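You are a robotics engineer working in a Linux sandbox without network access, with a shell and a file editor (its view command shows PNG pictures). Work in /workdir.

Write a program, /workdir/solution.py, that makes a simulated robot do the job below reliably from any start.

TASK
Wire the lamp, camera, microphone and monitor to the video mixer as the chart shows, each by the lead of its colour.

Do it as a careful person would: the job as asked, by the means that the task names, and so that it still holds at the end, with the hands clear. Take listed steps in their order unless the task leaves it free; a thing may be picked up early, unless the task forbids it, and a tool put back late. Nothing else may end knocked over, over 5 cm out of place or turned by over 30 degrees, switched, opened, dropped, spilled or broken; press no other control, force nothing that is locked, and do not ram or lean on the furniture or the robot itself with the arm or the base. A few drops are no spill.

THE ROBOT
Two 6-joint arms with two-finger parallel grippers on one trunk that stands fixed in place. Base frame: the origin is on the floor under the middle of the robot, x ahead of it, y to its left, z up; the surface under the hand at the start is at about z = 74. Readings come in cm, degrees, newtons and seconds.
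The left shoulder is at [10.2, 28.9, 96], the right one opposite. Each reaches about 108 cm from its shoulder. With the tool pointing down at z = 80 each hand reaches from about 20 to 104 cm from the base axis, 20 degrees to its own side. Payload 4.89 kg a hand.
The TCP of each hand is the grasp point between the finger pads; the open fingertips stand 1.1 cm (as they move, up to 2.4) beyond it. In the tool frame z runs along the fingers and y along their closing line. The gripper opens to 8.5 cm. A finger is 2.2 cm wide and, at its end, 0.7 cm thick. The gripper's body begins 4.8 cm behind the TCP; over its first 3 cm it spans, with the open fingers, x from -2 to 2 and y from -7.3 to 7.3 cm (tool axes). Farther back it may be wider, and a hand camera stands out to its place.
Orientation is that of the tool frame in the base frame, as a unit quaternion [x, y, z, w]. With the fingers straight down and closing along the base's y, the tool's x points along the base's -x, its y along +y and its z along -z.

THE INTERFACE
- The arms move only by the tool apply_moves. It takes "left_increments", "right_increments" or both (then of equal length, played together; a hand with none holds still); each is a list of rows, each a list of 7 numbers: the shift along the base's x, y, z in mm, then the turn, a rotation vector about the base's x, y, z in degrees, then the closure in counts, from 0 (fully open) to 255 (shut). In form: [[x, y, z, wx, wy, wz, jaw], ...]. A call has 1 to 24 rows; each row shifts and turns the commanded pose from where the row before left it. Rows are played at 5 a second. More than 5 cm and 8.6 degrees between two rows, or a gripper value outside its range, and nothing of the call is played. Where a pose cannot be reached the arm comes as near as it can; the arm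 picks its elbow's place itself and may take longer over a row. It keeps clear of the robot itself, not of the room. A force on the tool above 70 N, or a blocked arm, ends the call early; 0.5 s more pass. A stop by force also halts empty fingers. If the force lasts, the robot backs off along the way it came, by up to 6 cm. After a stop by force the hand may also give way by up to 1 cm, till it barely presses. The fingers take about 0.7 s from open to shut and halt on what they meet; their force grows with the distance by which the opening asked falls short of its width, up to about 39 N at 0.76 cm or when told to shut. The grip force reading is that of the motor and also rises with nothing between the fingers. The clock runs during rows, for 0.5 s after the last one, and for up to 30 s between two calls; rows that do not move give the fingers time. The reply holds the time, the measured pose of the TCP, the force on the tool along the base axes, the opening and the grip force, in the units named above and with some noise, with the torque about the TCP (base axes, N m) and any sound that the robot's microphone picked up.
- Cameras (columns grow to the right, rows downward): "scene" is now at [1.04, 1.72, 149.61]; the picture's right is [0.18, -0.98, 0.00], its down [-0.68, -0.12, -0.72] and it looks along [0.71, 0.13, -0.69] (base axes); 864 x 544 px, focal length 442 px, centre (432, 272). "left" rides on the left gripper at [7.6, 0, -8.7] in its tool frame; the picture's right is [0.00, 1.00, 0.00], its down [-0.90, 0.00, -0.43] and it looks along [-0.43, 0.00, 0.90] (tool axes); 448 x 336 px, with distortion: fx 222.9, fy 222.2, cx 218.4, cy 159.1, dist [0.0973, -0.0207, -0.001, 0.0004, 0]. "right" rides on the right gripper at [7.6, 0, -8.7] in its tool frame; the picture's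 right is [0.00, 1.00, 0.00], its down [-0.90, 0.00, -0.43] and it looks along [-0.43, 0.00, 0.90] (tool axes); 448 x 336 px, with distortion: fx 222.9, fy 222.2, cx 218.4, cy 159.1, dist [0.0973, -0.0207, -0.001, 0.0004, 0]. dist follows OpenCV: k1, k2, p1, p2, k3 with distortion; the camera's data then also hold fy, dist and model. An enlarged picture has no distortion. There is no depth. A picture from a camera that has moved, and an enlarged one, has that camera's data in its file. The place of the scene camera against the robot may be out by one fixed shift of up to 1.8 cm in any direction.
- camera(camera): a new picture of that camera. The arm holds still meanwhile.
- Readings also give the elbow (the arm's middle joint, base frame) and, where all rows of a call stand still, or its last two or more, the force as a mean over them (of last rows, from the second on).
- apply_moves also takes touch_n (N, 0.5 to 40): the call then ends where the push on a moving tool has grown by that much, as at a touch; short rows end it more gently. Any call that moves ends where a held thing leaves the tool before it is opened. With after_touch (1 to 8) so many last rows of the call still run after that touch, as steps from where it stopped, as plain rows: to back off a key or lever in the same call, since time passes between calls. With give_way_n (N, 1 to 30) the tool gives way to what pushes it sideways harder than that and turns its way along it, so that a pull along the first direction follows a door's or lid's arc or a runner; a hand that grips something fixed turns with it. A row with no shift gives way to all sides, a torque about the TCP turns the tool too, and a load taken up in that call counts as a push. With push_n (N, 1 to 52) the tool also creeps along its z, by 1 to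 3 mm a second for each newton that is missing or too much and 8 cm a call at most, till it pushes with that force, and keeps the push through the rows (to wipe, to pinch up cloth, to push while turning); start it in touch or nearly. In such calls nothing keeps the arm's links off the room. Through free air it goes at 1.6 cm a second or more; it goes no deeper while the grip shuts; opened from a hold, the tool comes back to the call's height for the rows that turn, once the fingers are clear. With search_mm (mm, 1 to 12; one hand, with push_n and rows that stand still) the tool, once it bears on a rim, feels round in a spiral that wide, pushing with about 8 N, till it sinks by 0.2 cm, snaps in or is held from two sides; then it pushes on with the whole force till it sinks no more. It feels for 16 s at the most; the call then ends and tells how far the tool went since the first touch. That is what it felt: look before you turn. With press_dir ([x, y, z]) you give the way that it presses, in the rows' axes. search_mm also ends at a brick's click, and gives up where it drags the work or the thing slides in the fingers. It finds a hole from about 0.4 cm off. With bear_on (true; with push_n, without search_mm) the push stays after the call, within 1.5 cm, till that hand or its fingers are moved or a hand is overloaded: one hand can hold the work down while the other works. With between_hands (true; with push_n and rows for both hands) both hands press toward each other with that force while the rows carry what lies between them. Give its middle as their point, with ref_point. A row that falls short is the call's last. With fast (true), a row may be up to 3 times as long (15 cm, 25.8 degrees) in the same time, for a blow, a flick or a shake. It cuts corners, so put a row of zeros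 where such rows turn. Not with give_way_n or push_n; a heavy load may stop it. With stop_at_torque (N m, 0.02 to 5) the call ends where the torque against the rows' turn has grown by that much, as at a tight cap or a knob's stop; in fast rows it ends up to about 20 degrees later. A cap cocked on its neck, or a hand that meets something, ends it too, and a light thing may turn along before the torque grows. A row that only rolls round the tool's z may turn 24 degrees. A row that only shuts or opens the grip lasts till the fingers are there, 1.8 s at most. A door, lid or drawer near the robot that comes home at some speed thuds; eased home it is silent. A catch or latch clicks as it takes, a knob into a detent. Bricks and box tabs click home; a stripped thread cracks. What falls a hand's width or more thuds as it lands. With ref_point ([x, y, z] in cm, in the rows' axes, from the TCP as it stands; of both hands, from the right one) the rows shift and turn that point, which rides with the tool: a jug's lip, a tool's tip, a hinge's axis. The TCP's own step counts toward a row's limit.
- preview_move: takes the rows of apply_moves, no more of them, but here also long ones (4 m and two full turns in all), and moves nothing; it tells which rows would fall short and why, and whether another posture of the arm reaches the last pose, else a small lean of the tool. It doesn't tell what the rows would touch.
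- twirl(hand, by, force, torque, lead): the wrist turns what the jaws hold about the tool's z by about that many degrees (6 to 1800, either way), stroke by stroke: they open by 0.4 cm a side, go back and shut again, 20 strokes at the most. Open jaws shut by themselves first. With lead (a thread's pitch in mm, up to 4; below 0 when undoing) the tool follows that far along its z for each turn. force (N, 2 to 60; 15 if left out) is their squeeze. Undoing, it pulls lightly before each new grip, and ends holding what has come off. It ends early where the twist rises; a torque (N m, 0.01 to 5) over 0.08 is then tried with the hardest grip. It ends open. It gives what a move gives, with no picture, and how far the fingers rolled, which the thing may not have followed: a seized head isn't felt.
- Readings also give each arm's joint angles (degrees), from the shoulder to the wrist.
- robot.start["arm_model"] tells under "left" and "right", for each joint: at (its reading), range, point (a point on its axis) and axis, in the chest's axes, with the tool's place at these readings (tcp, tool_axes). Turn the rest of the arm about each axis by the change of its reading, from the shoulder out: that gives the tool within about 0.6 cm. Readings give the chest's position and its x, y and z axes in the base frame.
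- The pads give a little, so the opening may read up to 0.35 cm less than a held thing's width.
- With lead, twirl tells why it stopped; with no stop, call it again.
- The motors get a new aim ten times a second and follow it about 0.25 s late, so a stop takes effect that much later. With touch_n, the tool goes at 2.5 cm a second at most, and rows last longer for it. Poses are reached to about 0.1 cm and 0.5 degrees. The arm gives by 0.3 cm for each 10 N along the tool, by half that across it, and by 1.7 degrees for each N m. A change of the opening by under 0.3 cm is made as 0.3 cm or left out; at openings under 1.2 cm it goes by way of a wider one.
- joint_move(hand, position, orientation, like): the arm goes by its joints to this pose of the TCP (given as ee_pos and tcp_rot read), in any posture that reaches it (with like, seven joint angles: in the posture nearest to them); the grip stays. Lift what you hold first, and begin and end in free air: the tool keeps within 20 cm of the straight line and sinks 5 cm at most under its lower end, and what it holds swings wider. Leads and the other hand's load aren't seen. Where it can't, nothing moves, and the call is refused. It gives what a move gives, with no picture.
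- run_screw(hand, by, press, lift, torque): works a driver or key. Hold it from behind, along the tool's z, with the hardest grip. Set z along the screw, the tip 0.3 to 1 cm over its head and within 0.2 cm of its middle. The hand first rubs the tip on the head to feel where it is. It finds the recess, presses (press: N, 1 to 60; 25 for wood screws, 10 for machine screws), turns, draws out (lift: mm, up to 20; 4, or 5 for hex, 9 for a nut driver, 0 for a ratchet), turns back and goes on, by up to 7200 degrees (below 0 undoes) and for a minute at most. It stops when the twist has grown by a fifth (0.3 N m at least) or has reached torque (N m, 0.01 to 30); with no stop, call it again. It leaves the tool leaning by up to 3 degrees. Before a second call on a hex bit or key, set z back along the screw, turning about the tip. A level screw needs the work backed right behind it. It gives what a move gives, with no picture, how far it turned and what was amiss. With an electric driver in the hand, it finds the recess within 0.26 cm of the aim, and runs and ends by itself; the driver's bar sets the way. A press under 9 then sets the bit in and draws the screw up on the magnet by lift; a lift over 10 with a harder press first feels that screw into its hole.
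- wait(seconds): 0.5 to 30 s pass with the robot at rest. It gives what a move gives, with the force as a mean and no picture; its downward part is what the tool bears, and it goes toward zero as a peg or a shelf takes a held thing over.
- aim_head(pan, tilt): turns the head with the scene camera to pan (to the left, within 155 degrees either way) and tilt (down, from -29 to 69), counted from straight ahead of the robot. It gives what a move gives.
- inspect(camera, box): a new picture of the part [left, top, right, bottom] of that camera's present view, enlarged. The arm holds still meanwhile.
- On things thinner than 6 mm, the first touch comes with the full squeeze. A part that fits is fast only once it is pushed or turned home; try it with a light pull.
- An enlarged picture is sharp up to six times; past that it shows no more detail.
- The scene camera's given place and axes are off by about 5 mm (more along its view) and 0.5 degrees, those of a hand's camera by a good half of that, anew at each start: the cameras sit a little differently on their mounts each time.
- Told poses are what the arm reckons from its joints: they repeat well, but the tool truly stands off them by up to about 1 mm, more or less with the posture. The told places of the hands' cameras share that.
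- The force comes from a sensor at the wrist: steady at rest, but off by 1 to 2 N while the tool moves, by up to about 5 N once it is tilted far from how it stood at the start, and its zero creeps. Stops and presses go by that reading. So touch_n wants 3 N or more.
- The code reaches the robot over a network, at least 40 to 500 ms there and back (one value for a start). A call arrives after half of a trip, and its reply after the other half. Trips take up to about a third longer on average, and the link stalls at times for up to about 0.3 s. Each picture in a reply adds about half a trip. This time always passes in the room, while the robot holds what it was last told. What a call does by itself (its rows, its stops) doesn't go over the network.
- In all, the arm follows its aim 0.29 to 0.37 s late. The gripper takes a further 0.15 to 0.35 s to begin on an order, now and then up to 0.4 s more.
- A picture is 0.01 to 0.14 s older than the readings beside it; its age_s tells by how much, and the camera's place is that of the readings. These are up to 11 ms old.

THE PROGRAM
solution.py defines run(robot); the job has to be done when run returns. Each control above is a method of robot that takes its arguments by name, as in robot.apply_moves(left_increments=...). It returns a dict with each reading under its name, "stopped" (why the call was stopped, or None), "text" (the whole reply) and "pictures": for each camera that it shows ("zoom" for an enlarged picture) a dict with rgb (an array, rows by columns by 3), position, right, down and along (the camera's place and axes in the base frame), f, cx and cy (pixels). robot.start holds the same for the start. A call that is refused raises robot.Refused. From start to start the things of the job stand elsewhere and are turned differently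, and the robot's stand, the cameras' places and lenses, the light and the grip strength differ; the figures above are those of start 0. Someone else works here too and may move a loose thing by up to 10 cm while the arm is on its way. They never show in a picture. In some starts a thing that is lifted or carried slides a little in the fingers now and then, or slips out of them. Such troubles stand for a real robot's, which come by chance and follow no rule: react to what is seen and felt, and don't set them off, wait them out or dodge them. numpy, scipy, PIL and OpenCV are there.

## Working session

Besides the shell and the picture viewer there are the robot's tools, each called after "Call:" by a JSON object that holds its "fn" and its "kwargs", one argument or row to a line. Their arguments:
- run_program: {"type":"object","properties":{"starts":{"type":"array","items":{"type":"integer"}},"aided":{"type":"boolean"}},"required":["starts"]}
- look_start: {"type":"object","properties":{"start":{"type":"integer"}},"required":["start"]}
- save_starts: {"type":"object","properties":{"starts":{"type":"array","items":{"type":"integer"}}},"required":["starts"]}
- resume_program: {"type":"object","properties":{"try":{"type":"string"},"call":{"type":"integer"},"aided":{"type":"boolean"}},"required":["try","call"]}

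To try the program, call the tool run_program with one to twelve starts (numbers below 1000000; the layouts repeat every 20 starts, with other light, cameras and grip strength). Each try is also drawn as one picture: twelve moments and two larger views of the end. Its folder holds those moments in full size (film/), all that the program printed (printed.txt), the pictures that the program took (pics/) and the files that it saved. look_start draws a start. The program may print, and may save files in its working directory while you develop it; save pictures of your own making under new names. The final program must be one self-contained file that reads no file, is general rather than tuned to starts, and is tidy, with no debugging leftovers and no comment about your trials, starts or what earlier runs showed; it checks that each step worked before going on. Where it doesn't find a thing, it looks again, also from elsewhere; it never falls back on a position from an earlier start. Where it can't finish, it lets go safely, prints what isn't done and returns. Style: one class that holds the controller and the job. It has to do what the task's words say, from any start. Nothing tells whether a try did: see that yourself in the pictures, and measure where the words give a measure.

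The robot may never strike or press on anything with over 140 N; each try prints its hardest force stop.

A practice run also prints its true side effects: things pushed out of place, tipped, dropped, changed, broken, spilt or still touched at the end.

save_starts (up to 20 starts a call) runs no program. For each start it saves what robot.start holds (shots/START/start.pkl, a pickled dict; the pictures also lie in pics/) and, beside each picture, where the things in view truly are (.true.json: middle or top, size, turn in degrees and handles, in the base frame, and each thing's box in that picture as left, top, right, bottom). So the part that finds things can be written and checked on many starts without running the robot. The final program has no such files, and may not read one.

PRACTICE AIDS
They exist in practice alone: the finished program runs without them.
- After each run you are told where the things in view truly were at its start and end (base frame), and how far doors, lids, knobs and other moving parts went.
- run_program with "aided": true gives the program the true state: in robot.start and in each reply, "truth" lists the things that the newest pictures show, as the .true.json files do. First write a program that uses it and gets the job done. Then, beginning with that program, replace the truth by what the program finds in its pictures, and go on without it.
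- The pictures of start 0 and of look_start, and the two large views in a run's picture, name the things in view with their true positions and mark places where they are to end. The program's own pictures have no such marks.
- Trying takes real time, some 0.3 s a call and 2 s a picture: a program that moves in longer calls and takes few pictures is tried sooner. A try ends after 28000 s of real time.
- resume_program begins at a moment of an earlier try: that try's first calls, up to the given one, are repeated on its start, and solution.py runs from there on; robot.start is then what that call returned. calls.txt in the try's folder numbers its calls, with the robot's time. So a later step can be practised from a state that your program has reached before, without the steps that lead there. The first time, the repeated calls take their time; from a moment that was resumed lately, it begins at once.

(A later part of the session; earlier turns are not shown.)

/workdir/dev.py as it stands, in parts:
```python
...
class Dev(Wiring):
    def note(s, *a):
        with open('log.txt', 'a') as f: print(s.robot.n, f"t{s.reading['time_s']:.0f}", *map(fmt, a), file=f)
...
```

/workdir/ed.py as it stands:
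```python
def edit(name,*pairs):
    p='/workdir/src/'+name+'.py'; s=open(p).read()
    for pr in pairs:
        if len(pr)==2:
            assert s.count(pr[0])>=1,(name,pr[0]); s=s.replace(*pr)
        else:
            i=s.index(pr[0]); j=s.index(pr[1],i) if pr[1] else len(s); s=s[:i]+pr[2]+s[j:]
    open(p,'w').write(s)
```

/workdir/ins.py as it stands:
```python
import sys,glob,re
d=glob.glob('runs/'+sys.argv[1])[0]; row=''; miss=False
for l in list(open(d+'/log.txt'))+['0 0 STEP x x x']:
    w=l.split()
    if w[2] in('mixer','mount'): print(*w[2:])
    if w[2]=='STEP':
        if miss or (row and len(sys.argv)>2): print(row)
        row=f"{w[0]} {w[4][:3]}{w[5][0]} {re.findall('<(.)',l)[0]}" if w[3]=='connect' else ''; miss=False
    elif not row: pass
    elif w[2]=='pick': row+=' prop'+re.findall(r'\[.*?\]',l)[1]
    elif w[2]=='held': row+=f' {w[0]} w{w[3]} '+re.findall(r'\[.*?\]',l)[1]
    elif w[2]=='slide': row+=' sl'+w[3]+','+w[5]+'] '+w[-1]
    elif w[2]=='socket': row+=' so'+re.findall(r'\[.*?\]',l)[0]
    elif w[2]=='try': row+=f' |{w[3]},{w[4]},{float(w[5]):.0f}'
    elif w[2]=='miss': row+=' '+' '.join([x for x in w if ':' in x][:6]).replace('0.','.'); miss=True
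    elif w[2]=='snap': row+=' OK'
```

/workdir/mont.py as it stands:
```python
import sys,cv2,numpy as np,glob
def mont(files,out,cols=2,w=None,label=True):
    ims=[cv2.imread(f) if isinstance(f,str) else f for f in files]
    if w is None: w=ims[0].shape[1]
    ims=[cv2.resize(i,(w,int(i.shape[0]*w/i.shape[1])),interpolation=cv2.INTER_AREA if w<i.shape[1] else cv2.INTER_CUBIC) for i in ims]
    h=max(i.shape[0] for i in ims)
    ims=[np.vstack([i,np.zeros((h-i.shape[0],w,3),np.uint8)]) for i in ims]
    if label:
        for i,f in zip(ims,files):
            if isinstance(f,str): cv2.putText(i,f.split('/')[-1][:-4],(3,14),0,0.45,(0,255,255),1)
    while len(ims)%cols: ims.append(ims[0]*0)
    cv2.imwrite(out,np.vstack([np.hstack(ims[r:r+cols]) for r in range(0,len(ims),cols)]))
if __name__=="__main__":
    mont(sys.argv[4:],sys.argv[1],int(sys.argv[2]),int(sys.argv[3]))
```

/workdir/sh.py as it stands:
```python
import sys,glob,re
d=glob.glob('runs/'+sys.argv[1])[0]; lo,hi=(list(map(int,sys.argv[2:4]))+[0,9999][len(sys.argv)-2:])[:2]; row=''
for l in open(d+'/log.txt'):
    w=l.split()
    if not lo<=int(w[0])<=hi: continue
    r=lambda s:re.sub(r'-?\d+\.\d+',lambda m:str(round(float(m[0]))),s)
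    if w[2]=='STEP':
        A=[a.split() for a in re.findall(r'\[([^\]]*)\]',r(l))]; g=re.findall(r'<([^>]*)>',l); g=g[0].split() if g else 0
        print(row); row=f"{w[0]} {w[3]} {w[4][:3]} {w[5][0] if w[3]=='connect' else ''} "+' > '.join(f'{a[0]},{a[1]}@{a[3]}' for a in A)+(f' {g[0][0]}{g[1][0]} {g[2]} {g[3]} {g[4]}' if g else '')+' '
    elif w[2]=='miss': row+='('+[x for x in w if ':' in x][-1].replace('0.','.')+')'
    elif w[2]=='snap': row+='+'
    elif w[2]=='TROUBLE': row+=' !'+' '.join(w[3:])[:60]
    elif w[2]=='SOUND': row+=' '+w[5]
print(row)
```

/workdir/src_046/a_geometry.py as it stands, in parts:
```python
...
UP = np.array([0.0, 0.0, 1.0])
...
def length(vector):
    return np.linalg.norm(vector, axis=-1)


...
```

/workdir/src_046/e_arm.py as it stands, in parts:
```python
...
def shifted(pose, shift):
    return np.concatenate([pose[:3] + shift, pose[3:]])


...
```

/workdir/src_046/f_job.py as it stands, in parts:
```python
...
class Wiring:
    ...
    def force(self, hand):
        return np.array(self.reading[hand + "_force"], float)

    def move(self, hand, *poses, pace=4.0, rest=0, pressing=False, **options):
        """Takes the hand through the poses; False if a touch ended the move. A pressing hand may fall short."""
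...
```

View /workdir/my/a.png

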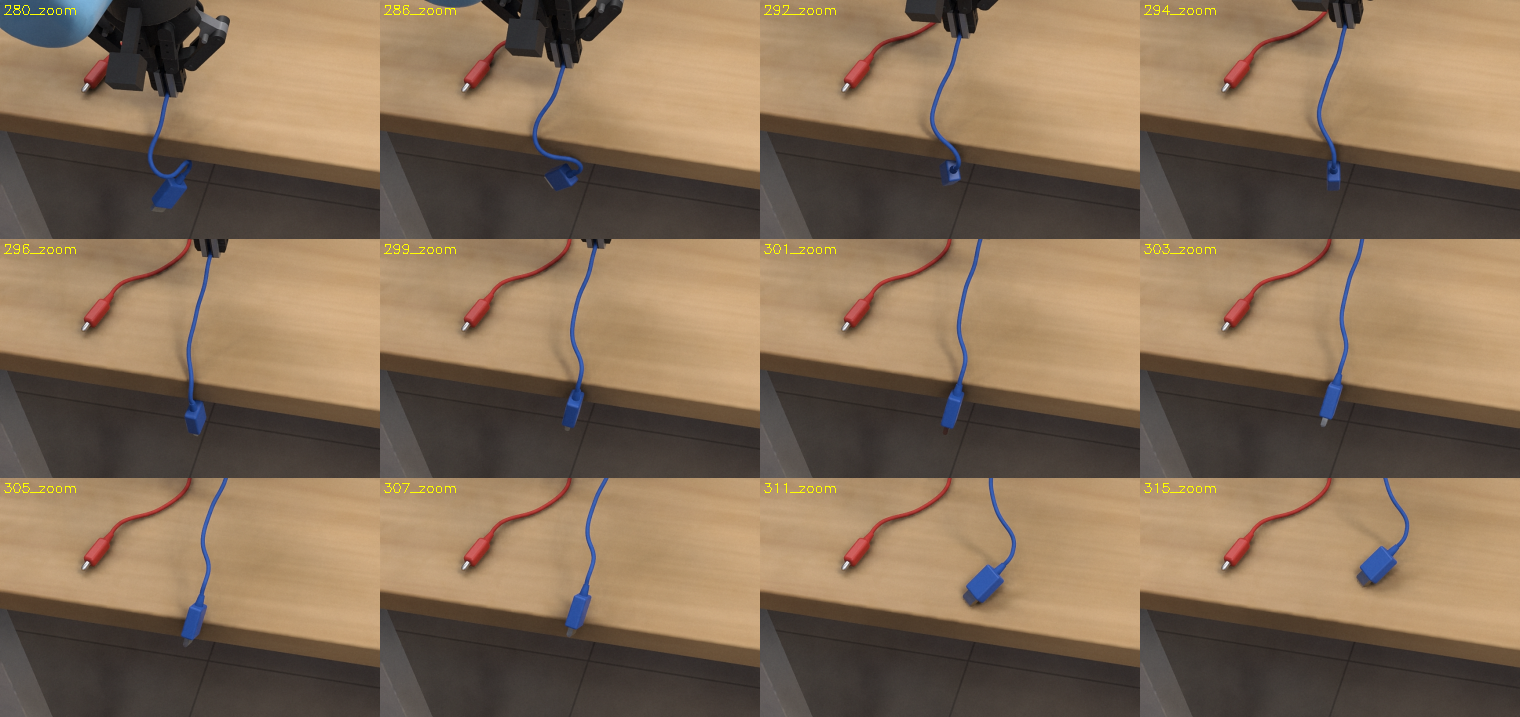

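```bash
cd /workdir && python - <<'EOF'
from ed import edit
edit('g_act',
('''        """Draws what the hand holds to goal, over the other leads, or as far as it follows lightly."""
        self.move(hand, shifted(self.aim[hand], self.DRAG_LIFT * UP), pace=1.0)
        self.move(hand, shifted(goal, lift * UP), pace=1.5, touch_n=4.5)
''','''        """Draws what the hand holds to goal, over the other leads, or till it meets a lasting pull."""
        self.move(hand, shifted(self.aim[hand], self.DRAG_LIFT * UP), pace=1.0, rest=2)
        free, limit = self.force(hand), 2.5 if lift <= self.DRAG_LIFT else 7
        for pace in (1.5, 0.4, 0.4, 0.4, 0.4):
            if self.move(hand, shifted(goal, lift * UP), pace=pace, touch_n=4.5):
                break
            self.move(hand, rest=3)
            self.note('caught', self.force(hand) - free)  #DEV
            if length(self.force(hand) - free) > limit:
                break
'''),
('self.tugs[word] >= 5','self.tugs[word] >= 7'))
EOF
for s in 447 455 440 444 451; do echo == $s; python sh.py 046_start$s; grep -h "track\|tension" runs/046_start$s/log.txt | cut -c1-120; done; python ins.py 046_start447
```

```text
== 447

35 free MIC  68,-1@181 lT -20 0.20 0 
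81 connect MIC F 64,-15@209 rF 20 0.15 0 +
114 connect MON F 55,-39@182 rF 20 0.15 0 (.43:17)(.16:10)(.42:17)(.14:11)(.18:10)(1.32:22) !the plug did not go in
175 shift LAM  67,36@151 > 59,43@-40 lT 0 0.20 0 
195 connect CAM F 64,16@176 lF 20 0.15 0 (1.37:22) !the plug did not go in
237 connect LAM F 59,43@145 lF 20 0.15 0 +
266 shift CAM  65,30@136 > 58,42@-60 lT 0 0.20 0 
286 connect MON F 52,-26@196 rF 20 0.15 0 (.30:12)(.05:12)(.29:18)(.06:17)(.07:13)(.12:10)(.08:13)(.09:13)(.07:13) !the plug did not go in
346 connect MON F 58,-36@224 rF 20 0.15 0 +
376 shift LAM  59,24@112 > 58,32@-80 lT 0 0.20 0 
396 connect CAM F 58,42@118 lF 20 0.15 0 +
425 connect LAM T 59,30@112 lT 34 0.15 0 +
458 shift CAM  59,11@226 > 63,34@-100 lT 0 0.55 0 
478 connect MON T 51,-25@266 rT 34 0.15 0 +
512 connect MIC T 53,-1@207 rT 34 0.15 0 +
546 connect CAM T 63,33@495 lT 34 0.15 0 (.05:11)(.29:12)(.05:8)(.32:14)(.06:12)(.04:10)(.07:11)(.05:9)(.03:9) !the plug did not go in
611 shift CAM  64,32@176 > 59,32@0 lT 0 0.55 0 
631 connect CAM T 59,32@189 lT 34 0.15 0  !the fingers closed to 2.39 cm on the blue plug
652 shift CAM  59,32@191 > 55,25@60 lT 0 0.55 0 
672 connect CAM T 55,25@241 lT 34 0.15 0 (.04:11)(.05:9)(.05:10)(.04:9)(.03:11)(.04:10)(.03:10)(.04:11)(.05:10) !the plug did not go in
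733 shift CAM  55,25@242 > 59,2@100 lT 0 0.55 0 
753 connect CAM T 60,2@309 rT 34 0.15 0  !the fingers closed to 1.22 cm on the blue plug
774 shift CAM  60,2@320 > 61,-2@100 lT 0 0.55 0 
795 connect CAM T 59,-2@321 rT 34 0.15 0 (.15:10)(.05:10)(.07:11)(.04:10)(.02:10)(.17:8)+
445 t818 tension 1.59
498 t916 tension 0.84
531 t971 tension 0.62
565 t1026 tension 1.45
691 t1230 tension 0.55
816 t1453 tension 1.17
== 455

35 free CAM  66,4@153 rT -20 0.20 0 
68 free MIC  74,5@188 rT -35 0.20 0 
113 free MIC  63,5@189 rT -35 0.20 0 
150 free LAM  67,35@157 rT -35 0.20 35  !stopped in row 2 (right hand): the held thing left the tool;
172 free LAM  68,35@155 rT -48 0.55 35 
207 shift MIC  74,-10@266 > 63,-19@40 rT 0 0.20 0 
227 connect LAM F 73,49@140 lF 12 0.15 0 +
257 connect MON F 73,-22@213 rF 20 0.15 0 +
287 shift MIC  58,6@171 > 60,17@-100 lT 0 0.20 0 
307 shift MON  65,-11@233 > 60,-12@20 rT 0 0.20 0 
328 connect CAM F 69,19@490 lF 20 0.15 0 +
356 connect MIC F 62,-18@242 rF 20 0.15 0 +
386 connect MON T 60,-12@224 rT 34 0.15 0 (.42:9)(.19:11)+
429 connect LAM T 62,34@112 lT 34 0.15 0 +
462 connect CAM T 59,4@185 lT 34 0.15 0 +
494 connect MIC T 59,17@115 lT 34 0.15 0 (.07:8)+
113 t235 track MIXER 0.14 [-4.27 -1.43 0 -17.73]
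406 t818 tension 0.87
448 t888 tension 1.32
481 t945 tension 1.35
513 t998 tension 1.36
531 t1023 track MIXER 0.58 [0 0 0 0]
== 440

35 free CAM  78,25@201 rT -48 0.20 0 
70 free LAM  79,47@158 lT -20 0.20 0 
107 connect MON F 68,-14@176 rF 20 0.15 0 +
138 connect MIC F 72,19@185 lF 20 0.15 0 +
171 connect LAM F 67,47@181 lF 20 0.15 0 +
202 connect CAM F 66,25@165 lF 20 0.15 0 +
232 connect LAM T 71,35@21 lT 34 0.15 0  !the red plug does not show clearly
246 connect MON T 73,-8@131 rT 34 0.15 0 +
279 shift LAM  71,34@21 > 68,30@-120 lF 0 0.55 0 
299 shift CAM  71,40@136 > 72,45@-100 lT 0 0.20 0 
319 shift CAM  72,44@119 > 67,53@-60 lT 0 0.20 0 
339 connect LAM T 66,34@90 lT 34 0.15 0 +
374 connect MIC T 73,5@185 lT 34 0.15 0 +
409 connect CAM T 69,49@128 lT 34 0.15 0 +
35 t66 track LAMP 0.57 [0 0 0 0]
70 t146 track LAMP 0.58 [0 0 0 0]
107 t229 track LAMP 0.60 [0 0 0 0]
138 t293 track LAMP 0.59 [0 0 0 0]
171 t362 track LAMP 0.60 [0 0 0 0]
202 t424 track LAMP 0.57 [0 0 0 0]
232 t482 track LAMP 0.58 [0 0 0 0]
246 t515 track LAMP 0.58 [0 0 0 0]
265 t559 tension 0.54
279 t580 track LAMP 0.58 [0 0 0 0]
299 t620 track LAMP 0.58 [0 0 0 0]
319 t658 track LAMP 0.59 [0 0 0 0]
339 t697 track LAMP 0.59 [0 0 0 0]
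359 t740 tension 0.65
374 t762 track LAMP 0.58 [0 0 0 0]
393 t803 tension 0.22
409 t826 track LAMP 0.58 [0 0 0 0]
429 t866 tension 0.54
443 t887 track LAMP 0.58 [0 0 0 0]
== 444

35 free CAM  66,8@179 rT -20 0.20 0 
80 shift CAM  65,17@159 > 63,28@-115 lT 0 0.20 -35 
101 connect LAM F 62,48@186 lF 20 0.15 0 +
132 shift MIC  63,19@178 > 57,25@-40 lT 0 0.20 0 
152 connect CAM F 62,28@122 lF 20 0.15 0 +
181 connect MIC F 65,2@244 rF 20 0.15 0 +
212 shift MIC  58,19@152 > 60,6@100 lT 0 0.20 0 
232 shift MIC  60,6@255 > 56,-12@80 lT 0 0.20 0 
252 shift MIC  56,-12@296 > 59,-30@100 rT 0 0.20 0 
272 shift MON  71,-28@182 > 66,-28@0 rT 0 0.20 0 
292 connect MON F 66,-28@181 rF 12 0.15 0 +
323 connect LAM T 63,33@153 lT 34 0.15 0 +
356 connect MON T 68,-6@196 rT 34 0.15 0  !a cable lies against the green plug
368 connect MON T 68,-6@196 rT 34 0.15 0  !a cable lies against the green plug
380 connect MON T 68,-6@196 rT 34 0.15 0  !a cable lies against the green plug
392 connect MON T 68,-6@196 rT 34 0.15 0  !a cable lies against the green plug
404 shift MON  67,-6@196 > 56,-6@35 lT 0 0.55 35  !stopped in row 2 (left hand): the held thing left the tool; 
420 tug MON  68,-12@81 > 68,-18@81 
434 shift MON  66,-8@155 > 55,-8@0 rT 0 0.20 0 
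454 connect MON T 55,-9@180 lT 34 0.15 0 +
487 connect CAM T 54,8@242 lT 34 0.15 0 +
520 connect MIC T 60,-29@300 rT 34 0.15 0 (.20:9)(.09:14)+
342 t596 tension 0.88
473 t824 tension 0.66
487 t841 track MIC 0.56 [0 0 0 0]
506 t873 tension 0.61
520 t890 track MIC 0.56 [0 0 0 0]
540 t927 tension 1.24
564 t956 track CAMERA 0.60 [0 0 0 0]
564 t956 track MIC 0.50 [0 0 0 0]
== 451

35 shift CAM  59,33@179 > 62,15@100 lT 0 0.20 0 
55 connect CAM F 62,15@274 lF 20 0.15 0 +
84 shift LAM  65,33@153 > 58,46@-60 lT 0 0.20 0 
104 shift MIC  73,-12@150 > 61,8@-60 rT 0 0.20 0 
124 shift MIC  66,-18@219 > 60,-8@-95 rT 0 0.55 -35  !stopped in row 2 (right hand): the held thing left the tool;
140 shift LAM  72,46@153 > 67,46@0 lT 0 0.20 0 
160 connect LAM F 67,46@180 lF 20 0.15 0 +
192 shift MON  62,-17@190 > 60,-6@-115 rT 0 0.20 -35 
212 connect MIC F 61,-16@183 rF 20 0.15 0 +
245 connect MON F 66,-31@234 rF 20 0.15 0 +
276 shift MON  60,-5@167 > 56,-23@80 rT 0 0.20 0 
296 connect MON T 56,-23@262 rT 34 0.15 0 +
329 connect LAM T 57,46@60 lT 34 0.15 0 +
362 connect CAM T 58,19@214 lT 34 0.15 0 +
395 shift MIC  67,-3@143 > 63,-2@-20 rT 0 0.20 0 
416 connect MIC T 64,-2@150 rT 28 0.15 0 +
316 t631 tension 1.08
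349 t692 tension 0.49
381 t748 tension 0.78
435 t842 tension 0.42
mount left [-0.01 -0.01 -0.24] 0.40 0.21
mixer [79.65 0.48 78.79 0.07] 0.82
mount right [-0.17 -0.16 -0.1] 0.41 0.16
114 MONF r prop[0.02 0.01 0.02 -0.2 0.85] 127 w2.09 [-0.18 0 2.49] sl[-0.04,-0.05] 0.28 so[0 0 0] |0,0,0 .33:5 .41:10 .43:17 |0,2,0 .16:10 |0,-2,-0 .36:6 .40:10 .42:17 |0,4,0 .14:11 |0,-4,-0 .18:10 |1.60,0,0 .34:4 .42:9 .54:12 .64:17 .72:21 .93:23
195 CAMF l prop[-0.08 0 -0.12 -0.01 -0.1] 208 w2.09 [-0.11 0 2.41] sl[0.03,0.04] 0.24 so[0 0 -0.04] |0,0,0 .36:5 .51:9 .57:16 .62:20 .71:24 .89:25
286 MONF r prop[0.01 0 0.01 -0.07 0.02] 299 w2.09 [-0.17 -0 2.43] sl[-0.07,-0.11] 0.27 so[0 0.04 0] |0,0,0 .28:5 .30:12 |0,2,0 .05:12 |0,-2,-0 .28:9 .29:18 |0,4,0 .06:17 |0,-4,-0 .07:13 |1.60,0,0 .12:10 |-1.60,0,0 .08:13 |0,6,0 .09:13 |0,-6,-0 .07:13
546 CAMT l prop[0.01 -0.01 -0.07 -0.02 3.97] 560 w2.17 [-0.01 -0 2.57] sl[-0.01,0] 0.37 so[0.04 0.04 0] |0,0,0 .04:8 .05:11 |0,2,0 .25:5 .28:8 .29:12 |0,-2,-0 .05:8 |0,4,0 .22:6 .25:8 .31:12 .32:14 |0,-4,-0 .05:8 .06:12 |1.60,0,0 .04:10 |-1.60,0,0 .06:7 .07:11 |0,6,0 .05:9 |0,-6,-0 .03:9
672 CAMT l prop[-0.02 -0.01 0.24 -0.43 -1.35] 686 w2.39 [-0.16 0 2.59] sl[-0.02,0] 0.19 so[0.04 0.08 0] |0,0,0 .03:8 .04:11 |0,2,0 .05:9 |0,-2,-0 .04:6 .05:10 |0,4,0 .04:9 |0,-4,-0 .03:7 .03:11 |1.60,0,0 .04:10 |-1.60,0,0 .03:10 |0,6,0 .04:8 .04:11 |0,-6,-0 .05:10
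795 CAMT r prop[-0.01 -0.03 0.4 -0.44 -1.38] 810 w2.39 [-0.09 -0 2.37] sl[0.02,-0] 0.17 so[0.12 0.04 0] |0,0,0 .13:7 .15:10 |0,2,0 .05:10 |0,-2,-0 .06:8 .07:11 |0,4,0 .04:10 |0,-4,-0 .02:10 |1.60,0,0 .16:5 .17:8 |-1.60,0,0 OK
```

```bash
cd /workdir && grep -h " tension " runs/046_*/log.txt | awk '{print $4}' | sort -n | tr '\n' ' '; echo; grep -h " fingers [1-9]" runs/046_*/log.txt; for s in 448 454 459; do python ins.py 046_start$s; done
```

```text
0.10 0.22 0.36 0.36 0.41 0.42 0.46 0.49 0.50 0.51 0.54 0.54 0.54 0.54 0.55 0.59 0.60 0.61 0.62 0.63 0.65 0.66 0.66 0.66 0.71 0.77 0.78 0.84 0.87 0.88 0.88 0.88 0.91 0.94 0.95 1.05 1.08 1.10 1.16 1.17 1.24 1.30 1.32 1.33 1.35 1.35 1.36 1.45 1.59 
mount left [0.38 -0.1 -0.23] 0.36 0.19
mixer [81.85 10.07 78.86 1.17] 0.84
mount right [0.22 0.08 0.05] 0.37 0.03
100 MONF r prop[-0.09 -0.02 -0.12 -0.19 0.8] 113 w2.07 [0.15 -0 2.29] sl[0.02,0.03] 0.23 so[-0 0.04 -0.04] |0,0,0 .25:8 .26:17 |0,2,0 .01:12 |0,-2,-0 .24:9 .25:14 |0,4,0 .02:15 |0,-4,-0 .06:15 |1.60,0,0 .01:16 |-1.60,0,0 .24:7 .26:12 |0,6,0 .02:16 |0,-6,-0 -.01:15
mount left [-0.06 -0.02 0.27] 0.34 0.12
mixer [79.74 5.47 78.79 -0.24] 0.79
mount right [-0.05 -0.3 -0.77] 0.38 0.21
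194 MONF r prop[-0.07 0.02 -0.05 -0.13 0.56] 207 w2.08 [-0.29 -0 2.42] sl[-0.09,-0.14] 0.21 so[0 0.04 -0.04] |0,0,0 .19:10 |0,2,0 .16:11 |0,-2,-0 .40:6 .44:13 .54:15 .67:17 .95:16 1.25:15
352 MONT r prop[0 -0.01 -0.09 -0.07 1.19] 366 w2.08 [-0.22 0 2.65] sl[0.32,-0.01] 0.51 so[-0.16 0.04 0] |0,0,0 -.03:10 |0,2,0 OK
mount left [0.11 -0.2 -0.19] 0.34 0.32
mixer [84.9 5.65 78.77 1.7] 0.84
mount right [-0.02 -0.05 0.22] 0.41 0.06
103 MICF r prop[-0.18 0.05 -0.17 -0.07 0.72] 116 w1.20 [-0.18 -0 2.32] sl[0.03,0.05] 0.30 so[0 0 0] |0,0,0 .35:3 .68:3 .72:9 .76:13 .85:18 .93:23
```

```bash
cd /workdir && awk '$1>=68 && $1<=113' runs/046_start455/log.txt | grep -v "weak\|options" | cut -c1-230; awk '$1>=84 && $1<=108' runs/046_start455/moves.txt | cut -c1-150; R=runs/046_start455; python mont.py my/a.png 2 760 $R/sv_0035.jpg $R/sv_0068.jpg $R/sv_0113.jpg $R/sv_0150.jpg
```

```text
68 t140 lead LAMP ([72.87 48.17 74.81 157.27 0], [67.36 35.31 74.81 157.14 0]) ((None, False), (None, False)) (LAMP)
68 t140 lead CAMERA ([71.8 16.66 74.81 494.65 0], [60.21 3.93 74.81 159.21 0]) ((None, False), (None, False)) ()
68 t140 lead MIC ([73.71 5.05 74.81 187.87 0], [75.75 -8.83 74.81 188.34 0]) ((7, False), (None, False)) (MIXER, MIC)
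68 t140 lead MONITOR ([72.83 -22.33 74.81 213.07 0], [65.11 -10.6 74.81 213.28 0]) ((19, False), (20, False)) ()
68 t140 STEP free MIC [73.71 5.05 74.81 187.87 0] <right True -35 0.20 0 0> ((MIXER, 0, 20), (MIC, -20, 20))
70 t152 sight MIXER [86.09 10.2 79.01 2.2] [-0.17 -0.02 0 0.3] 0.71
72 t155 sight MIC [86.6 -5.94 77.21 -0.95] [0.13 0.09 0 1.5] 0.85
77 t167 pick MIC <right True -35 0.20 0 0> [0.11 -0.06 0 -0.08 0] propped [0.34 0.06 -0.34 0.27 0.19] 0.00 0.47
86 t188 pressing MIXER [-12.8 3.6 39.2]
87 t189 tipped MIXER [-16.8 0.8 38.4]
89 t193 pulled False [1 -1.9 -0.5] [67.11 4.92 78.8 4.35 35 0]
96 t206 pressing MIC [-5.8 0.3 3.1]
97 t208 tipped MIC [-4 -1.6 1.7]
99 t213 pulled False [1.2 -1.1 -0.4] [61.21 4.98 78.8 2.31 35 0]
108 t224 fingers 0
113 t235 search MIXER [81.82 8.76 79.01 -15.53] 0.82
113 t235 track MIXER 0.14 [-4.27 -1.43 0 -17.73]
113 t235 lead LAMP ([72.87 48.18 74.81 157.29 0], [67.36 35.31 74.81 157.11 0]) ((None, False), (None, False)) (LAMP)
113 t235 lead CAMERA ([69.49 19.03 74.81 130.56 0], [59.83 3.78 74.81 141.47 0]) ((None, False), (None, False)) ()
113 t235 lead MIC ([63.09 5.38 74.81 189.03 0], [74.43 -10.32 74.81 199.72 0]) ((14, False), (25, False)) (MIXER)
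113 t235 lead MONITOR ([72.83 -22.33 74.81 213 0], [65.11 -10.59 74.81 213.28 0]) ((20, False), (20, False)) ()
113 t235 STEP free MIC [63.09 5.38 74.81 189.03 0] <right True -35 0.20 0 0> ((MIXER, 0, 20))
84 l [94.6 10.5 84.5 2.2 20 0] dev [-0.08 -0.04 0.02] [0.1 -0 0.3] F [-1 -0 0]
85 l [94.8 10.5 82.1 2.2 20 0] dev [0.03 0.03 0.03] [0.1 -0.1 0.4] F [-1 -0 0]
86 l [95 10.5 79.1 2.2 20 0] dev [-0.17 -0.03 2.37] [0.1 -0.6 -0.2] F [-13 4 39]
87 l [95.9 10.6 79 2.2 20 0] dev [-0.35 -0.15 2.47] [-0.3 -0.3 -0.3] F [-17 1 38]
89 r [67.1 4.9 78.8 4.4 35 0] dev [-0.01 -0.03 0.1] [-0.4 -0.2 -0.4] F [1 -2 -0] stopped in row 7 (right hand): the force on the tool changed by as mu
91 r [69.1 4.9 78.8 4.4 35 0] dev [-0.02 0 0.05] [0.2 0.3 0.3] F [-1 -1 0]
92 l [94.8 10.5 82.1 2.2 20 0] dev [0.06 -0.04 -0.14] [-0.1 -0 0.1] F [-1 0 0]
93 l [94.6 10.5 84.5 2.2 20 0] dev [0.06 0.07 -0.03] [-0.1 -0 0.1] F [-1 -0 -0]
94 l [85.2 -6 93.3 -21 20 0] dev [-0.13 -0.04 -0.01] [0.2 -0.2 -0.2] F [0 0 1]
95 l [87.6 -6 93.3 -21 20 0] dev [-0.02 0.02 0.04] [-0.1 0.3 -0.2] F [-0 -1 1]
96 l [88.7 -6 93.3 -21 20 0] dev [-0.14 -0.09 0.13] [0.1 -0 0.4] F [-6 0 3]
97 l [90.2 -6.1 93.9 -21 20 0] dev [-0.08 -0.09 0.06] [0 -0 0.3] F [-4 -2 2]
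99 r [61.2 5 78.8 2.3 35 0] dev [-0.02 -0.04 -0.02] [-0 -0.4 0.1] F [1 -1 -0] stopped in row 10 (right hand): the force on the tool changed by as much
101 r [63.2 5 78.8 2.3 35 0] dev [-0.1 0.09 -0.05] [0.1 0.3 -0.5] F [-1 -1 -0]
102 l [87.6 -6 93.3 -21 20 0] dev [0.09 0 0.04] [-0.1 -0.1 0.2] F [1 -1 1]
103 l [85.2 -6 93.3 -21 20 0] dev [0.01 0.03 -0.05] [-0 -0 -0.2] F [0 -1 1]
104 r [63.2 5 78 2.3 35 0] dev [0.06 -0.01 0.04] [-0.2 -0.2 -0.1] F [-0 -1 1]
105 r [63.2 5 77.1 2.3 35 0] dev [0.02 0.02 -0.05] [0.2 0.5 -0.1] F [0 -0 1]
106 r [63.2 5 77.1 2.3 35 0] dev [0.03 -0.08 0.08] [-0.1 -0.2 -0.1] F [-0 -1 1]
107 r [63.2 5 82.1 2.3 35 0] dev [-0.02 0.03 -0.04] [-0.1 -0.2 -0.1] F [0 -1 0]
```

View /workdir/my/a.png

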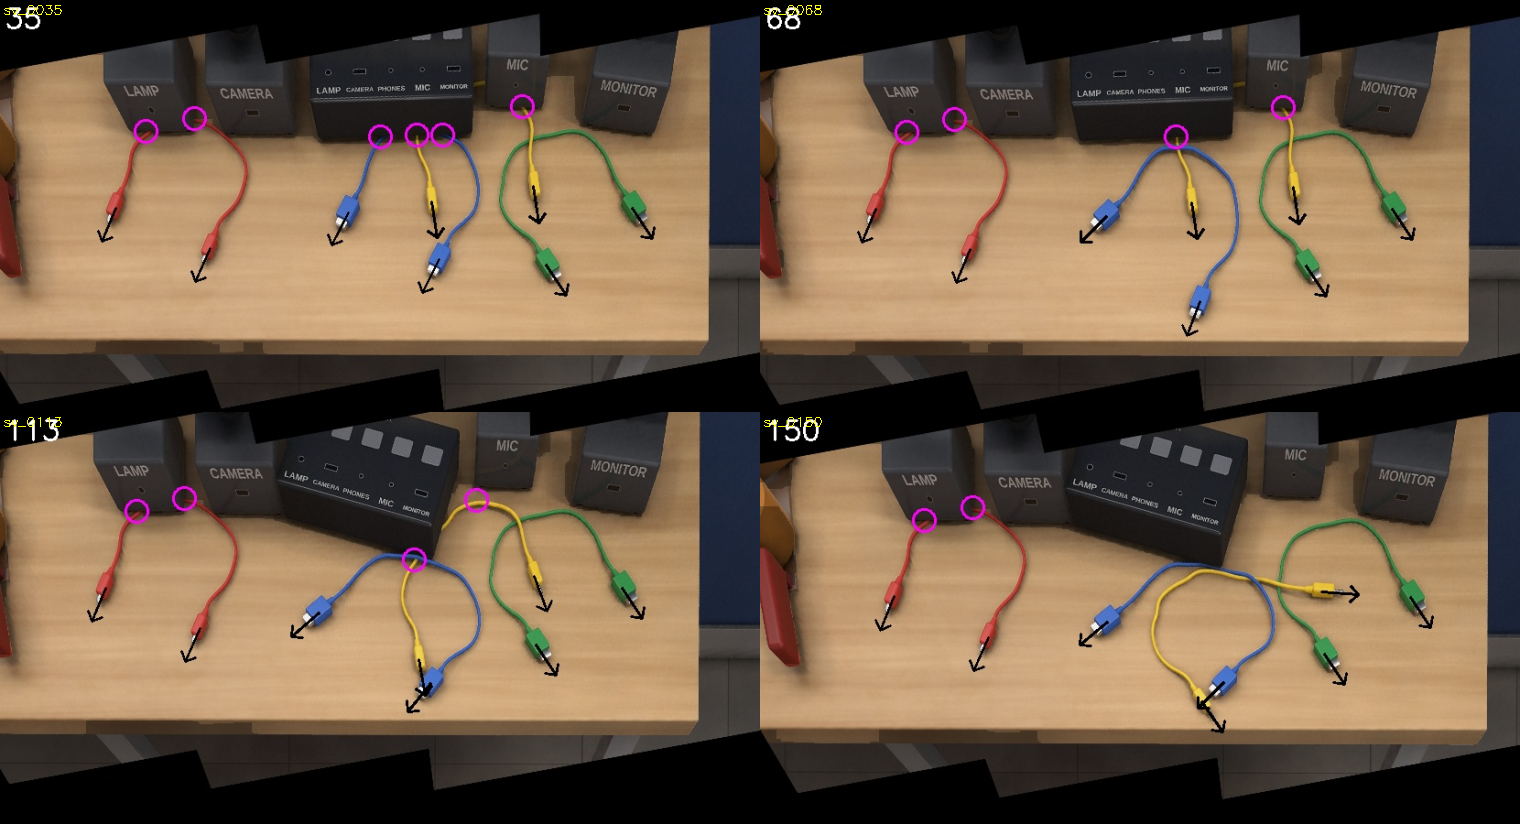

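```bash
cd /workdir && awk '($1>=114 && $1<=175)||($1>=286 && $1<=376)' runs/046_start447/log.txt | grep  "sight\|held\|slide\|try\|miss\|snap\|socket" | cut -c1-170;  awk '($1>=100 && $1<=200)' runs/046_start448/log.txt | grep  "STEP\|sight\|held\|slide\|try\|miss\|snap\|socket" | cut -c1-170
```

```text
116 t232 sight MONITOR [75.97 -29.03 76.99 -0.17] [-0.02 0.01 0 -0.02] 0.86
127 t250 held 2.09 [-0.1 -0 0 0 0] 0.41 [-0.18 0 2.49] [0 -1 2.5]
130 t258 slide [-0.04 0 -0.05 0 0] 0.28
132 t259 socket MONITOR False [0 0 0] 0.84
134 t263 try 0 0 0.00
137 t267 miss 0.33:5 0.41:10 0.43:17 [-17.1 -0.4 6.7] [0 0.01 -0.26]
139 t270 try 0 2 0.00
140 t272 miss 0.16:10 [-10 -0.2 2.9] [0 0 0]
142 t274 try 0 -2 -0.00
145 t278 miss 0.36:6 0.40:10 0.42:17 [-17.2 -0.5 8.5] [-0 -0 -0.19]
147 t281 try 0 4 0.00
148 t283 miss 0.14:11 [-11.2 0.4 1.3] [0 0 0]
150 t286 try 0 -4 -0.00
151 t288 miss 0.18:10 [-9.7 1.1 1.2] [0 0 0]
153 t290 try 1.60 0 0.00
161 t300 miss 0.34:4 0.42:9 0.54:12 0.64:17 0.72:21 0.93:23 1.19:21 1.32:22 [-22.2 0.6 6.8] [-0 -0.1 -0.4]
288 t540 sight MONITOR [75.64 -29.01 76.99 -0.01] [-0.33 0.02 0 0.16] 0.86
299 t559 held 2.09 [-0.04 -0.01 0 0 0] 0.45 [-0.17 -0 2.43] [-0.5 -0.2 1.8]
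302 t567 slide [-0.07 0 -0.11 0 0] 0.27
304 t568 socket MONITOR False [0 0.04 0] 0.83
306 t572 try 0 0 0.00
308 t574 miss 0.28:5 0.30:12 [-11.6 0.4 -0.2] [0 0.03 -0.13]
310 t577 try 0 2 0.00
311 t579 miss 0.05:12 [-11.6 0.6 1.1] [0 0 0]
313 t582 try 0 -2 -0.00
315 t584 miss 0.28:9 0.29:18 [-17.8 -1.2 6.6] [0 0.02 -0.13]
317 t587 try 0 4 0.00
318 t589 miss 0.06:17 [-17.3 -0.7 2.1] [0 0 0]
320 t592 try 0 -4 -0.00
321 t593 miss 0.07:13 [-13.1 -0.3 0.5] [0 0 0]
323 t596 try 1.60 0 0.00
324 t598 miss 0.12:10 [-10.5 -2.1 1.1] [0 0 0]
326 t601 try -1.60 0 0.00
327 t602 miss 0.08:13 [-13.4 -0.6 1.5] [0 0 0]
329 t605 try 0 6 0.00
330 t606 miss 0.09:13 [-12.5 0.3 0.5] [0 0 0]
332 t610 try 0 -6 -0.00
333 t611 miss 0.07:13 [-13.2 -0.9 0.9] [0 0 0]
348 t644 sight MONITOR [75.64 -29.04 76.99 -0.13] [0 -0.03 0 -0.11] 0.86
358 t662 held 2.09 [-0.08 -0.07 0 0 0] 0.44 [-0.25 -0 2.49] [0.1 -0.3 -0.2]
361 t669 slide [-0.03 0 -0.05 0 0] 0.28
363 t671 socket MONITOR False [0 0 0] 0.87
365 t674 try 0 0 0.00
369 t679 snap 0.31:6 0.48:9 0.60:14 0.96:8 [-8.2 0.3 5.4] [0 0.02 -0.35]
100 t188 STEP connect MONITOR False [64.01 -26.26 74.66 199.83 0] <right False 20 0.15 0 0>
102 t200 sight MONITOR [79.75 -20.15 77.06 1.85] [0.03 0.01 0 0.13] 0.83
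113 t216 held 2.07 [0.13 0.04 0 0 0] 0.33 [0.15 -0 2.29] [-0.5 0.5 -1]
116 t224 slide [0.02 0 0.03 0 0] 0.23
118 t225 socket MONITOR False [-0 0.04 -0.04] 0.83
120 t228 try 0 0 0.00
122 t230 miss 0.25:8 0.26:17 [-16.5 -2 3.2] [0 -0.04 -0.13]
124 t233 try 0 2 0.00
125 t234 miss 0.01:12 [-12.2 -0.2 1.8] [0 0 0]
127 t237 try 0 -2 -0.00
129 t239 miss 0.24:9 0.25:14 [-14.1 -1.3 6.5] [0 -0.02 -0.13]
131 t242 try 0 4 0.00
132 t243 miss 0.02:15 [-15.3 -1.1 3.2] [0 0 0]
134 t246 try 0 -4 -0.00
135 t248 miss 0.06:15 [-15.1 -3.3 1.2] [0 0 0]
137 t250 try 1.60 0 0.00
138 t252 miss 0.01:16 [-15.5 -1.3 3.5] [0 0 0]
140 t254 try -1.60 0 0.00
142 t257 miss 0.24:7 0.26:12 [-12.1 -0.1 2.7] [-0 0.02 -0.13]
144 t259 try 0 6 0.00
145 t261 miss 0.02:16 [-15.8 -3.1 2.6] [0 0 0]
147 t263 try 0 -6 -0.00
148 t265 miss -0.01:15 [-15 -3.4 3.3] [0 0 0]
162 t287 STEP connect LAMP False [64.19 50.9 74.66 159.64 0] <left False 20 0.15 0 0>
164 t298 sight LAMP [80.55 41.7 77.06 1.3] [0.01 0.02 0 0.11] 0.85
175 t315 held 1.20 [0.06 -0.02 0 0 0] 0.24 [0.06 -0 2.29] [0.7 0.1 -0.1]
178 t322 slide [0 0 0 0 0] 0.29
180 t323 socket LAMP False [0 0 0] 0.67
182 t326 try 0 0 0.00
186 t330 snap 0.28:8 0.47:9 0.59:14 0.94:8 [-7.6 -0.3 6.3] [0 -0.02 -0.33]
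193 t338 STEP connect MONITOR False [53.78 -30.91 74.66 261.4 0] <right False 20 0.15 0 0>
195 t348 sight MONITOR [79.74 -20.12 77.06 1.76] [-0 0.03 0 -0.09] 0.84
```

```bash
cd /workdir && cat pz.py | head -20; python pz.py 046_start455 88 90 98 100; cat > t47.py <<'EOF'
import glob,re
for f in sorted(glob.glob('runs/0[2-9]*/log.txt')):
    L=open(f).read().splitlines(); cur=None
    for l in L:
        if ' STEP ' in l:
            if cur: print(cur)
            cur=None
            if 'STEP free' in l: cur=f[5:-8]+' '+l.split()[0]+' '+l.split()[4][:3]+' '+','.join(re.findall(r'\((\w+), ',l.split('>')[-1]))
        elif cur and ' pulled ' in l: cur+=' '+l.split()[3][0]+':'+re.findall(r'\[([-\d.]+)',l)[1]
        elif cur and ' track ' in l and '[0 0 0 0]' not in l: cur+=' |'+' '.join(l.split()[3:4]+l.split()[5:])
EOF
python t47.py | awk '{k=$3" "$4; print}' | grep "F:\|,.*T:" | cut -c1-170; python t47.py | wc -l
```

```text
"""pz.py run call... -> paths of the zoom pictures taken at these calls"""
import sys,glob
def pz(run,*calls):
    d=glob.glob(f'/workdir/runs/{run}')[0]
    n=[int(l.split()[0]) for l in open(d+'/calls.txt') if 'inspect' in l]
    f=sorted(glob.glob(d+'/pics/*zoom.png'),key=lambda s:int(s.split('/')[-1].split('_')[0]))
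    m=dict(zip(n[-len(f):],f)); return [m[int(c)] for c in calls]
if __name__=='__main__': print(*pz(*sys.argv[1:]))
/workdir/runs/046_start455/pics/109_zoom.png /workdir/runs/046_start455/pics/112_zoom.png /workdir/runs/046_start455/pics/121_zoom.png /workdir/runs/046_start455/pics/123_zoom.png
022_start321 38 CAM MIXER,CAMERA T:52.14 T:44.14
022_start324 32 CAM MIXER,CAMERA F:53.85
022_start327 32 MIC MIXER,MIC T:55.41 T:47.41
024_start327 32 MIC MIXER,MIC T:55.32 T:47.32
024_start346 83 LAM CAMERA,LAMP T:53.38 T:45.38
024_start346 130 LAM CAMERA,LAMP T:53.3 T:45.3
024_start346 177 LAM CAMERA,LAMP T:53.36 T:45.36
024_start346 253 MIC MIXER,MIC T:52.46 T:44.46
024_start346 321 LAM CAMERA,LAMP T:52.91 T:44.91
024_start348 32 MIC MIXER,MIC T:51.13 T:43.13
025_start375 61 MIC MIXER,MIC F:64.19 |MIC [-0.32 -0.49 0 0]
030_start381 32 CAM MIXER,CAMERA T:52.13 T:44.13
031_start384 32 CAM MIXER,CAMERA F:54.47
031_start388 116 MIC MIXER,MIC,MONITOR T:54.47 F:48.41 T:38.47 |MIXER [-2.2 2.18 0 -14.03] |MONITOR [0.43 0 0 0]
038_start404 32 CAM MIXER,CAMERA F:54.45 T:45.6 |MIXER [-0.91 0 0 0]
038_start408 32 MIC MIXER,MIC T:51.2 T:43.2
038_start415 64 MIC MIXER,MIC F:63.84 T:52.47 |MIC [-0.41 -1 0 8.79]
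044_start387 51 MIC MIXER,MIC T:55.3 T:47.3
044_start421 35 CAM MIXER,CAMERA T:52.05 T:44.05
044_start424 39 CAM MIXER,CAMERA T:53.55 T:45.55 |CAMERA [-0.43 0.15 0 0]
046_start444 35 CAM MIXER,CAMERA F:54.56 T:45.53
046_start447 35 MIC MIXER,MIC T:55.35 T:47.35
046_start448 35 MIC MIXER,MIC T:51.07 T:43.07
046_start455 68 MIC MIXER,MIC F:67.11 F:61.21 |MIXER [-4.27 -1.43 0 -17.73]
79
```

View /workdir/my/a.png

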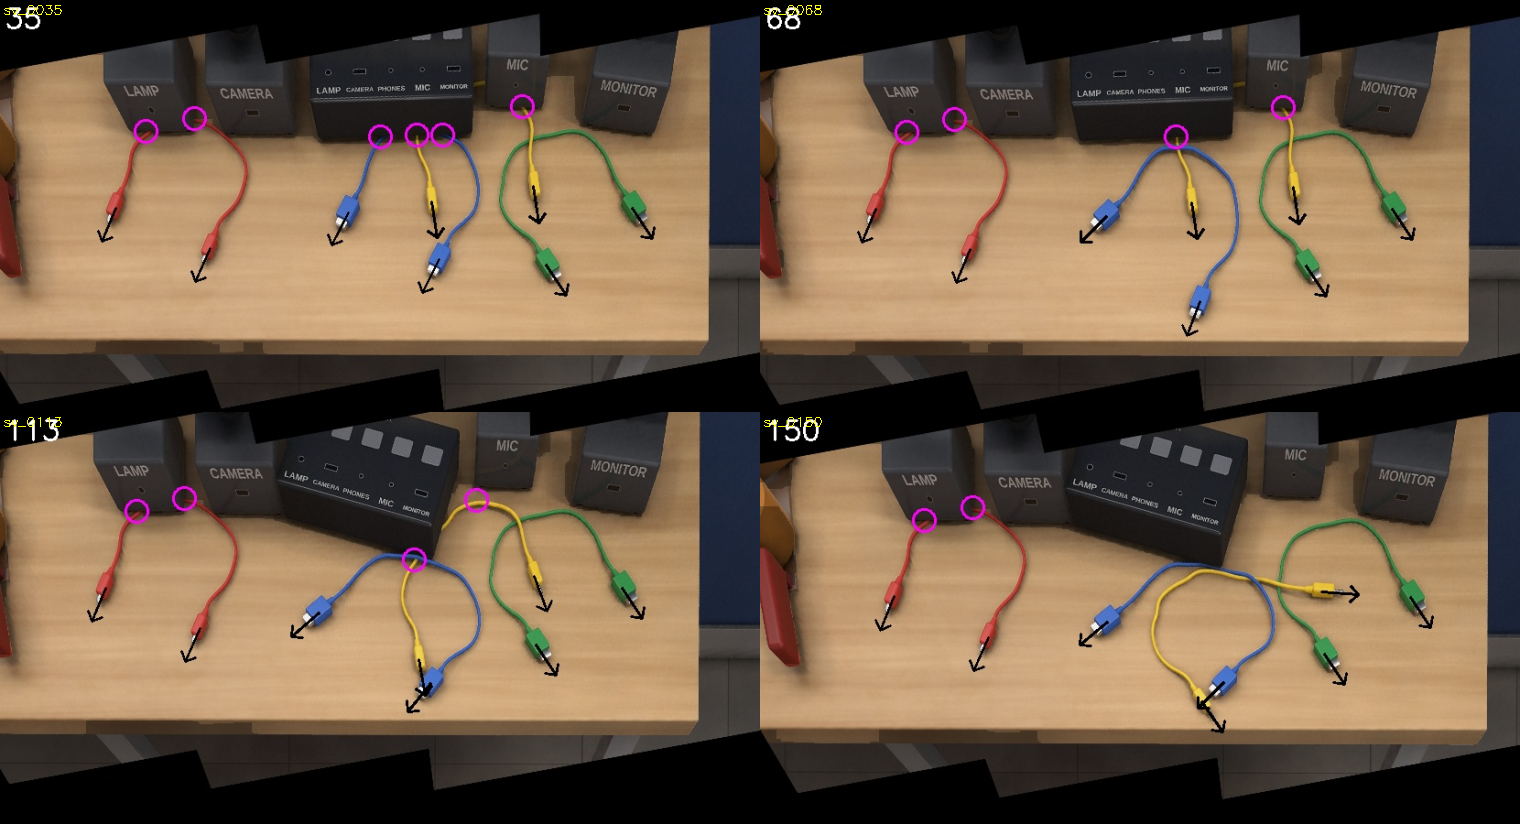

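```bash
cd /workdir && python mont.py my/a.png 2 700 $(python pz.py 046_start455 88 90 98 100); cat src/d_kit.py | sed -n 1,50p
```

```text
# ---------------------------------------------------------------- the kit

def describe_plug(width, tip_size, socket):
    solids = plug_solids(width, tip_size)
    boxes = np.array([(solid.min(axis=0), solid.max(axis=0)) for solid in solids])
    return Record(width=width, tip=tip_size[0], solids=solids, boxes=boxes, socket=socket)


FLAT = describe_plug(2.1, (0.9, 1.4, 0.45), ("slot", (1.61, 0.65)))
BARREL = describe_plug(1.2, (1.0, 0.55, 0.55), ("ring", 0.74))
JACK = describe_plug(1.2, (1.4, 0.35, 0.35), ("ring", 0.54))


def socket_mark(plug, right=0.0):
    return plug.socket[0], right, 0.0, plug.socket[1]


def port_label(word, right):
    return label(word, right, -2.32, 1.1, 3.52)


def describe_device(word, title, plug, depth, width, lever, *tops):
    return Record(word=word, title=title, plug=plug, slope=90, ink=1, height=3.0, cell=0.13,
                  tipping=np.array([lever, (0.5, 0, 0), (1.5, 0, 0.6)]),
                  marks=(label(word, -0.02, 2.12, 1.52, 8.0), socket_mark(plug)),
                  boxes=np.array([((0, -width / 2, -3), (depth, width / 2, 3.2)), *tops]))


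# A thing's frame has x pointing into it and its origin in the socket (the mixer's middle one), at height
# over the table. Boxes are (low, high) corners, the base first. Tipping gives the place, the press and the
# stroke with which a fingertip rocks the thing onto its rear feet.
DEVICES = (
    describe_device("LAMP", "LAMP", BARREL, 11, 8, (4.5, 0, 16.0), ((4.3, -5, 3.2), (7.0, 5, 17.5))),
    describe_device("CAMERA", "CAMERA", FLAT, 12, 10, (2.5, -1.1, 10.0),
                    ((2.5, -4, 3.2), (7, 1.8, 11.2)), ((4.6, 2, 3.2), (7, 5.6, 12)),
                    ((6, -5.6, 3.2), (11.4, 5.6, 13))),
    describe_device("MIC", "MICROPHONE", JACK, 11, 8, (3.45, 0, 14.5), ((3.45, -2.1, 3.2), (7.55, 2.1, 17))),
    describe_device("MONITOR", "MONITOR", FLAT, 11, 10, (4.65, 0, 13.8), ((4.65, -7.5, 3.2), (6.4, 7.5, 15))),
)
PORT_PLACES = (-8.0, -4.0, 0.0, 4.0, 8.0)
MIXER = Record(word="MIXER", slope=0, ink=1, height=4.8, cell=0.25,
               tipping=np.array([(8.85, 0, 0), (0.2, 0, -2.4), (0.85, 0, -0.1)]),
               marks=tuple(("block", right, 4.97, (2.43, 2.25)) for right in PORT_PLACES),
               boxes=np.array([((-3.7, -10.5, -4.8), (9.3, 10.5, 0))]))
CHART_PLACES = (-14.25, -4.75, 4.75, 14.25)
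CHART = Record(word="CHART", slope=78, ink=-1, height=23.5, cell=0.25,
               marks=tuple(("block", right, 0.0, (8.3, 4.55)) for right in CHART_PLACES),
               boxes=np.array([((-5, -21, -23.5), (8, 21, -11)), ((-2.4, -21, -11), (8, 21, 8))]))
```

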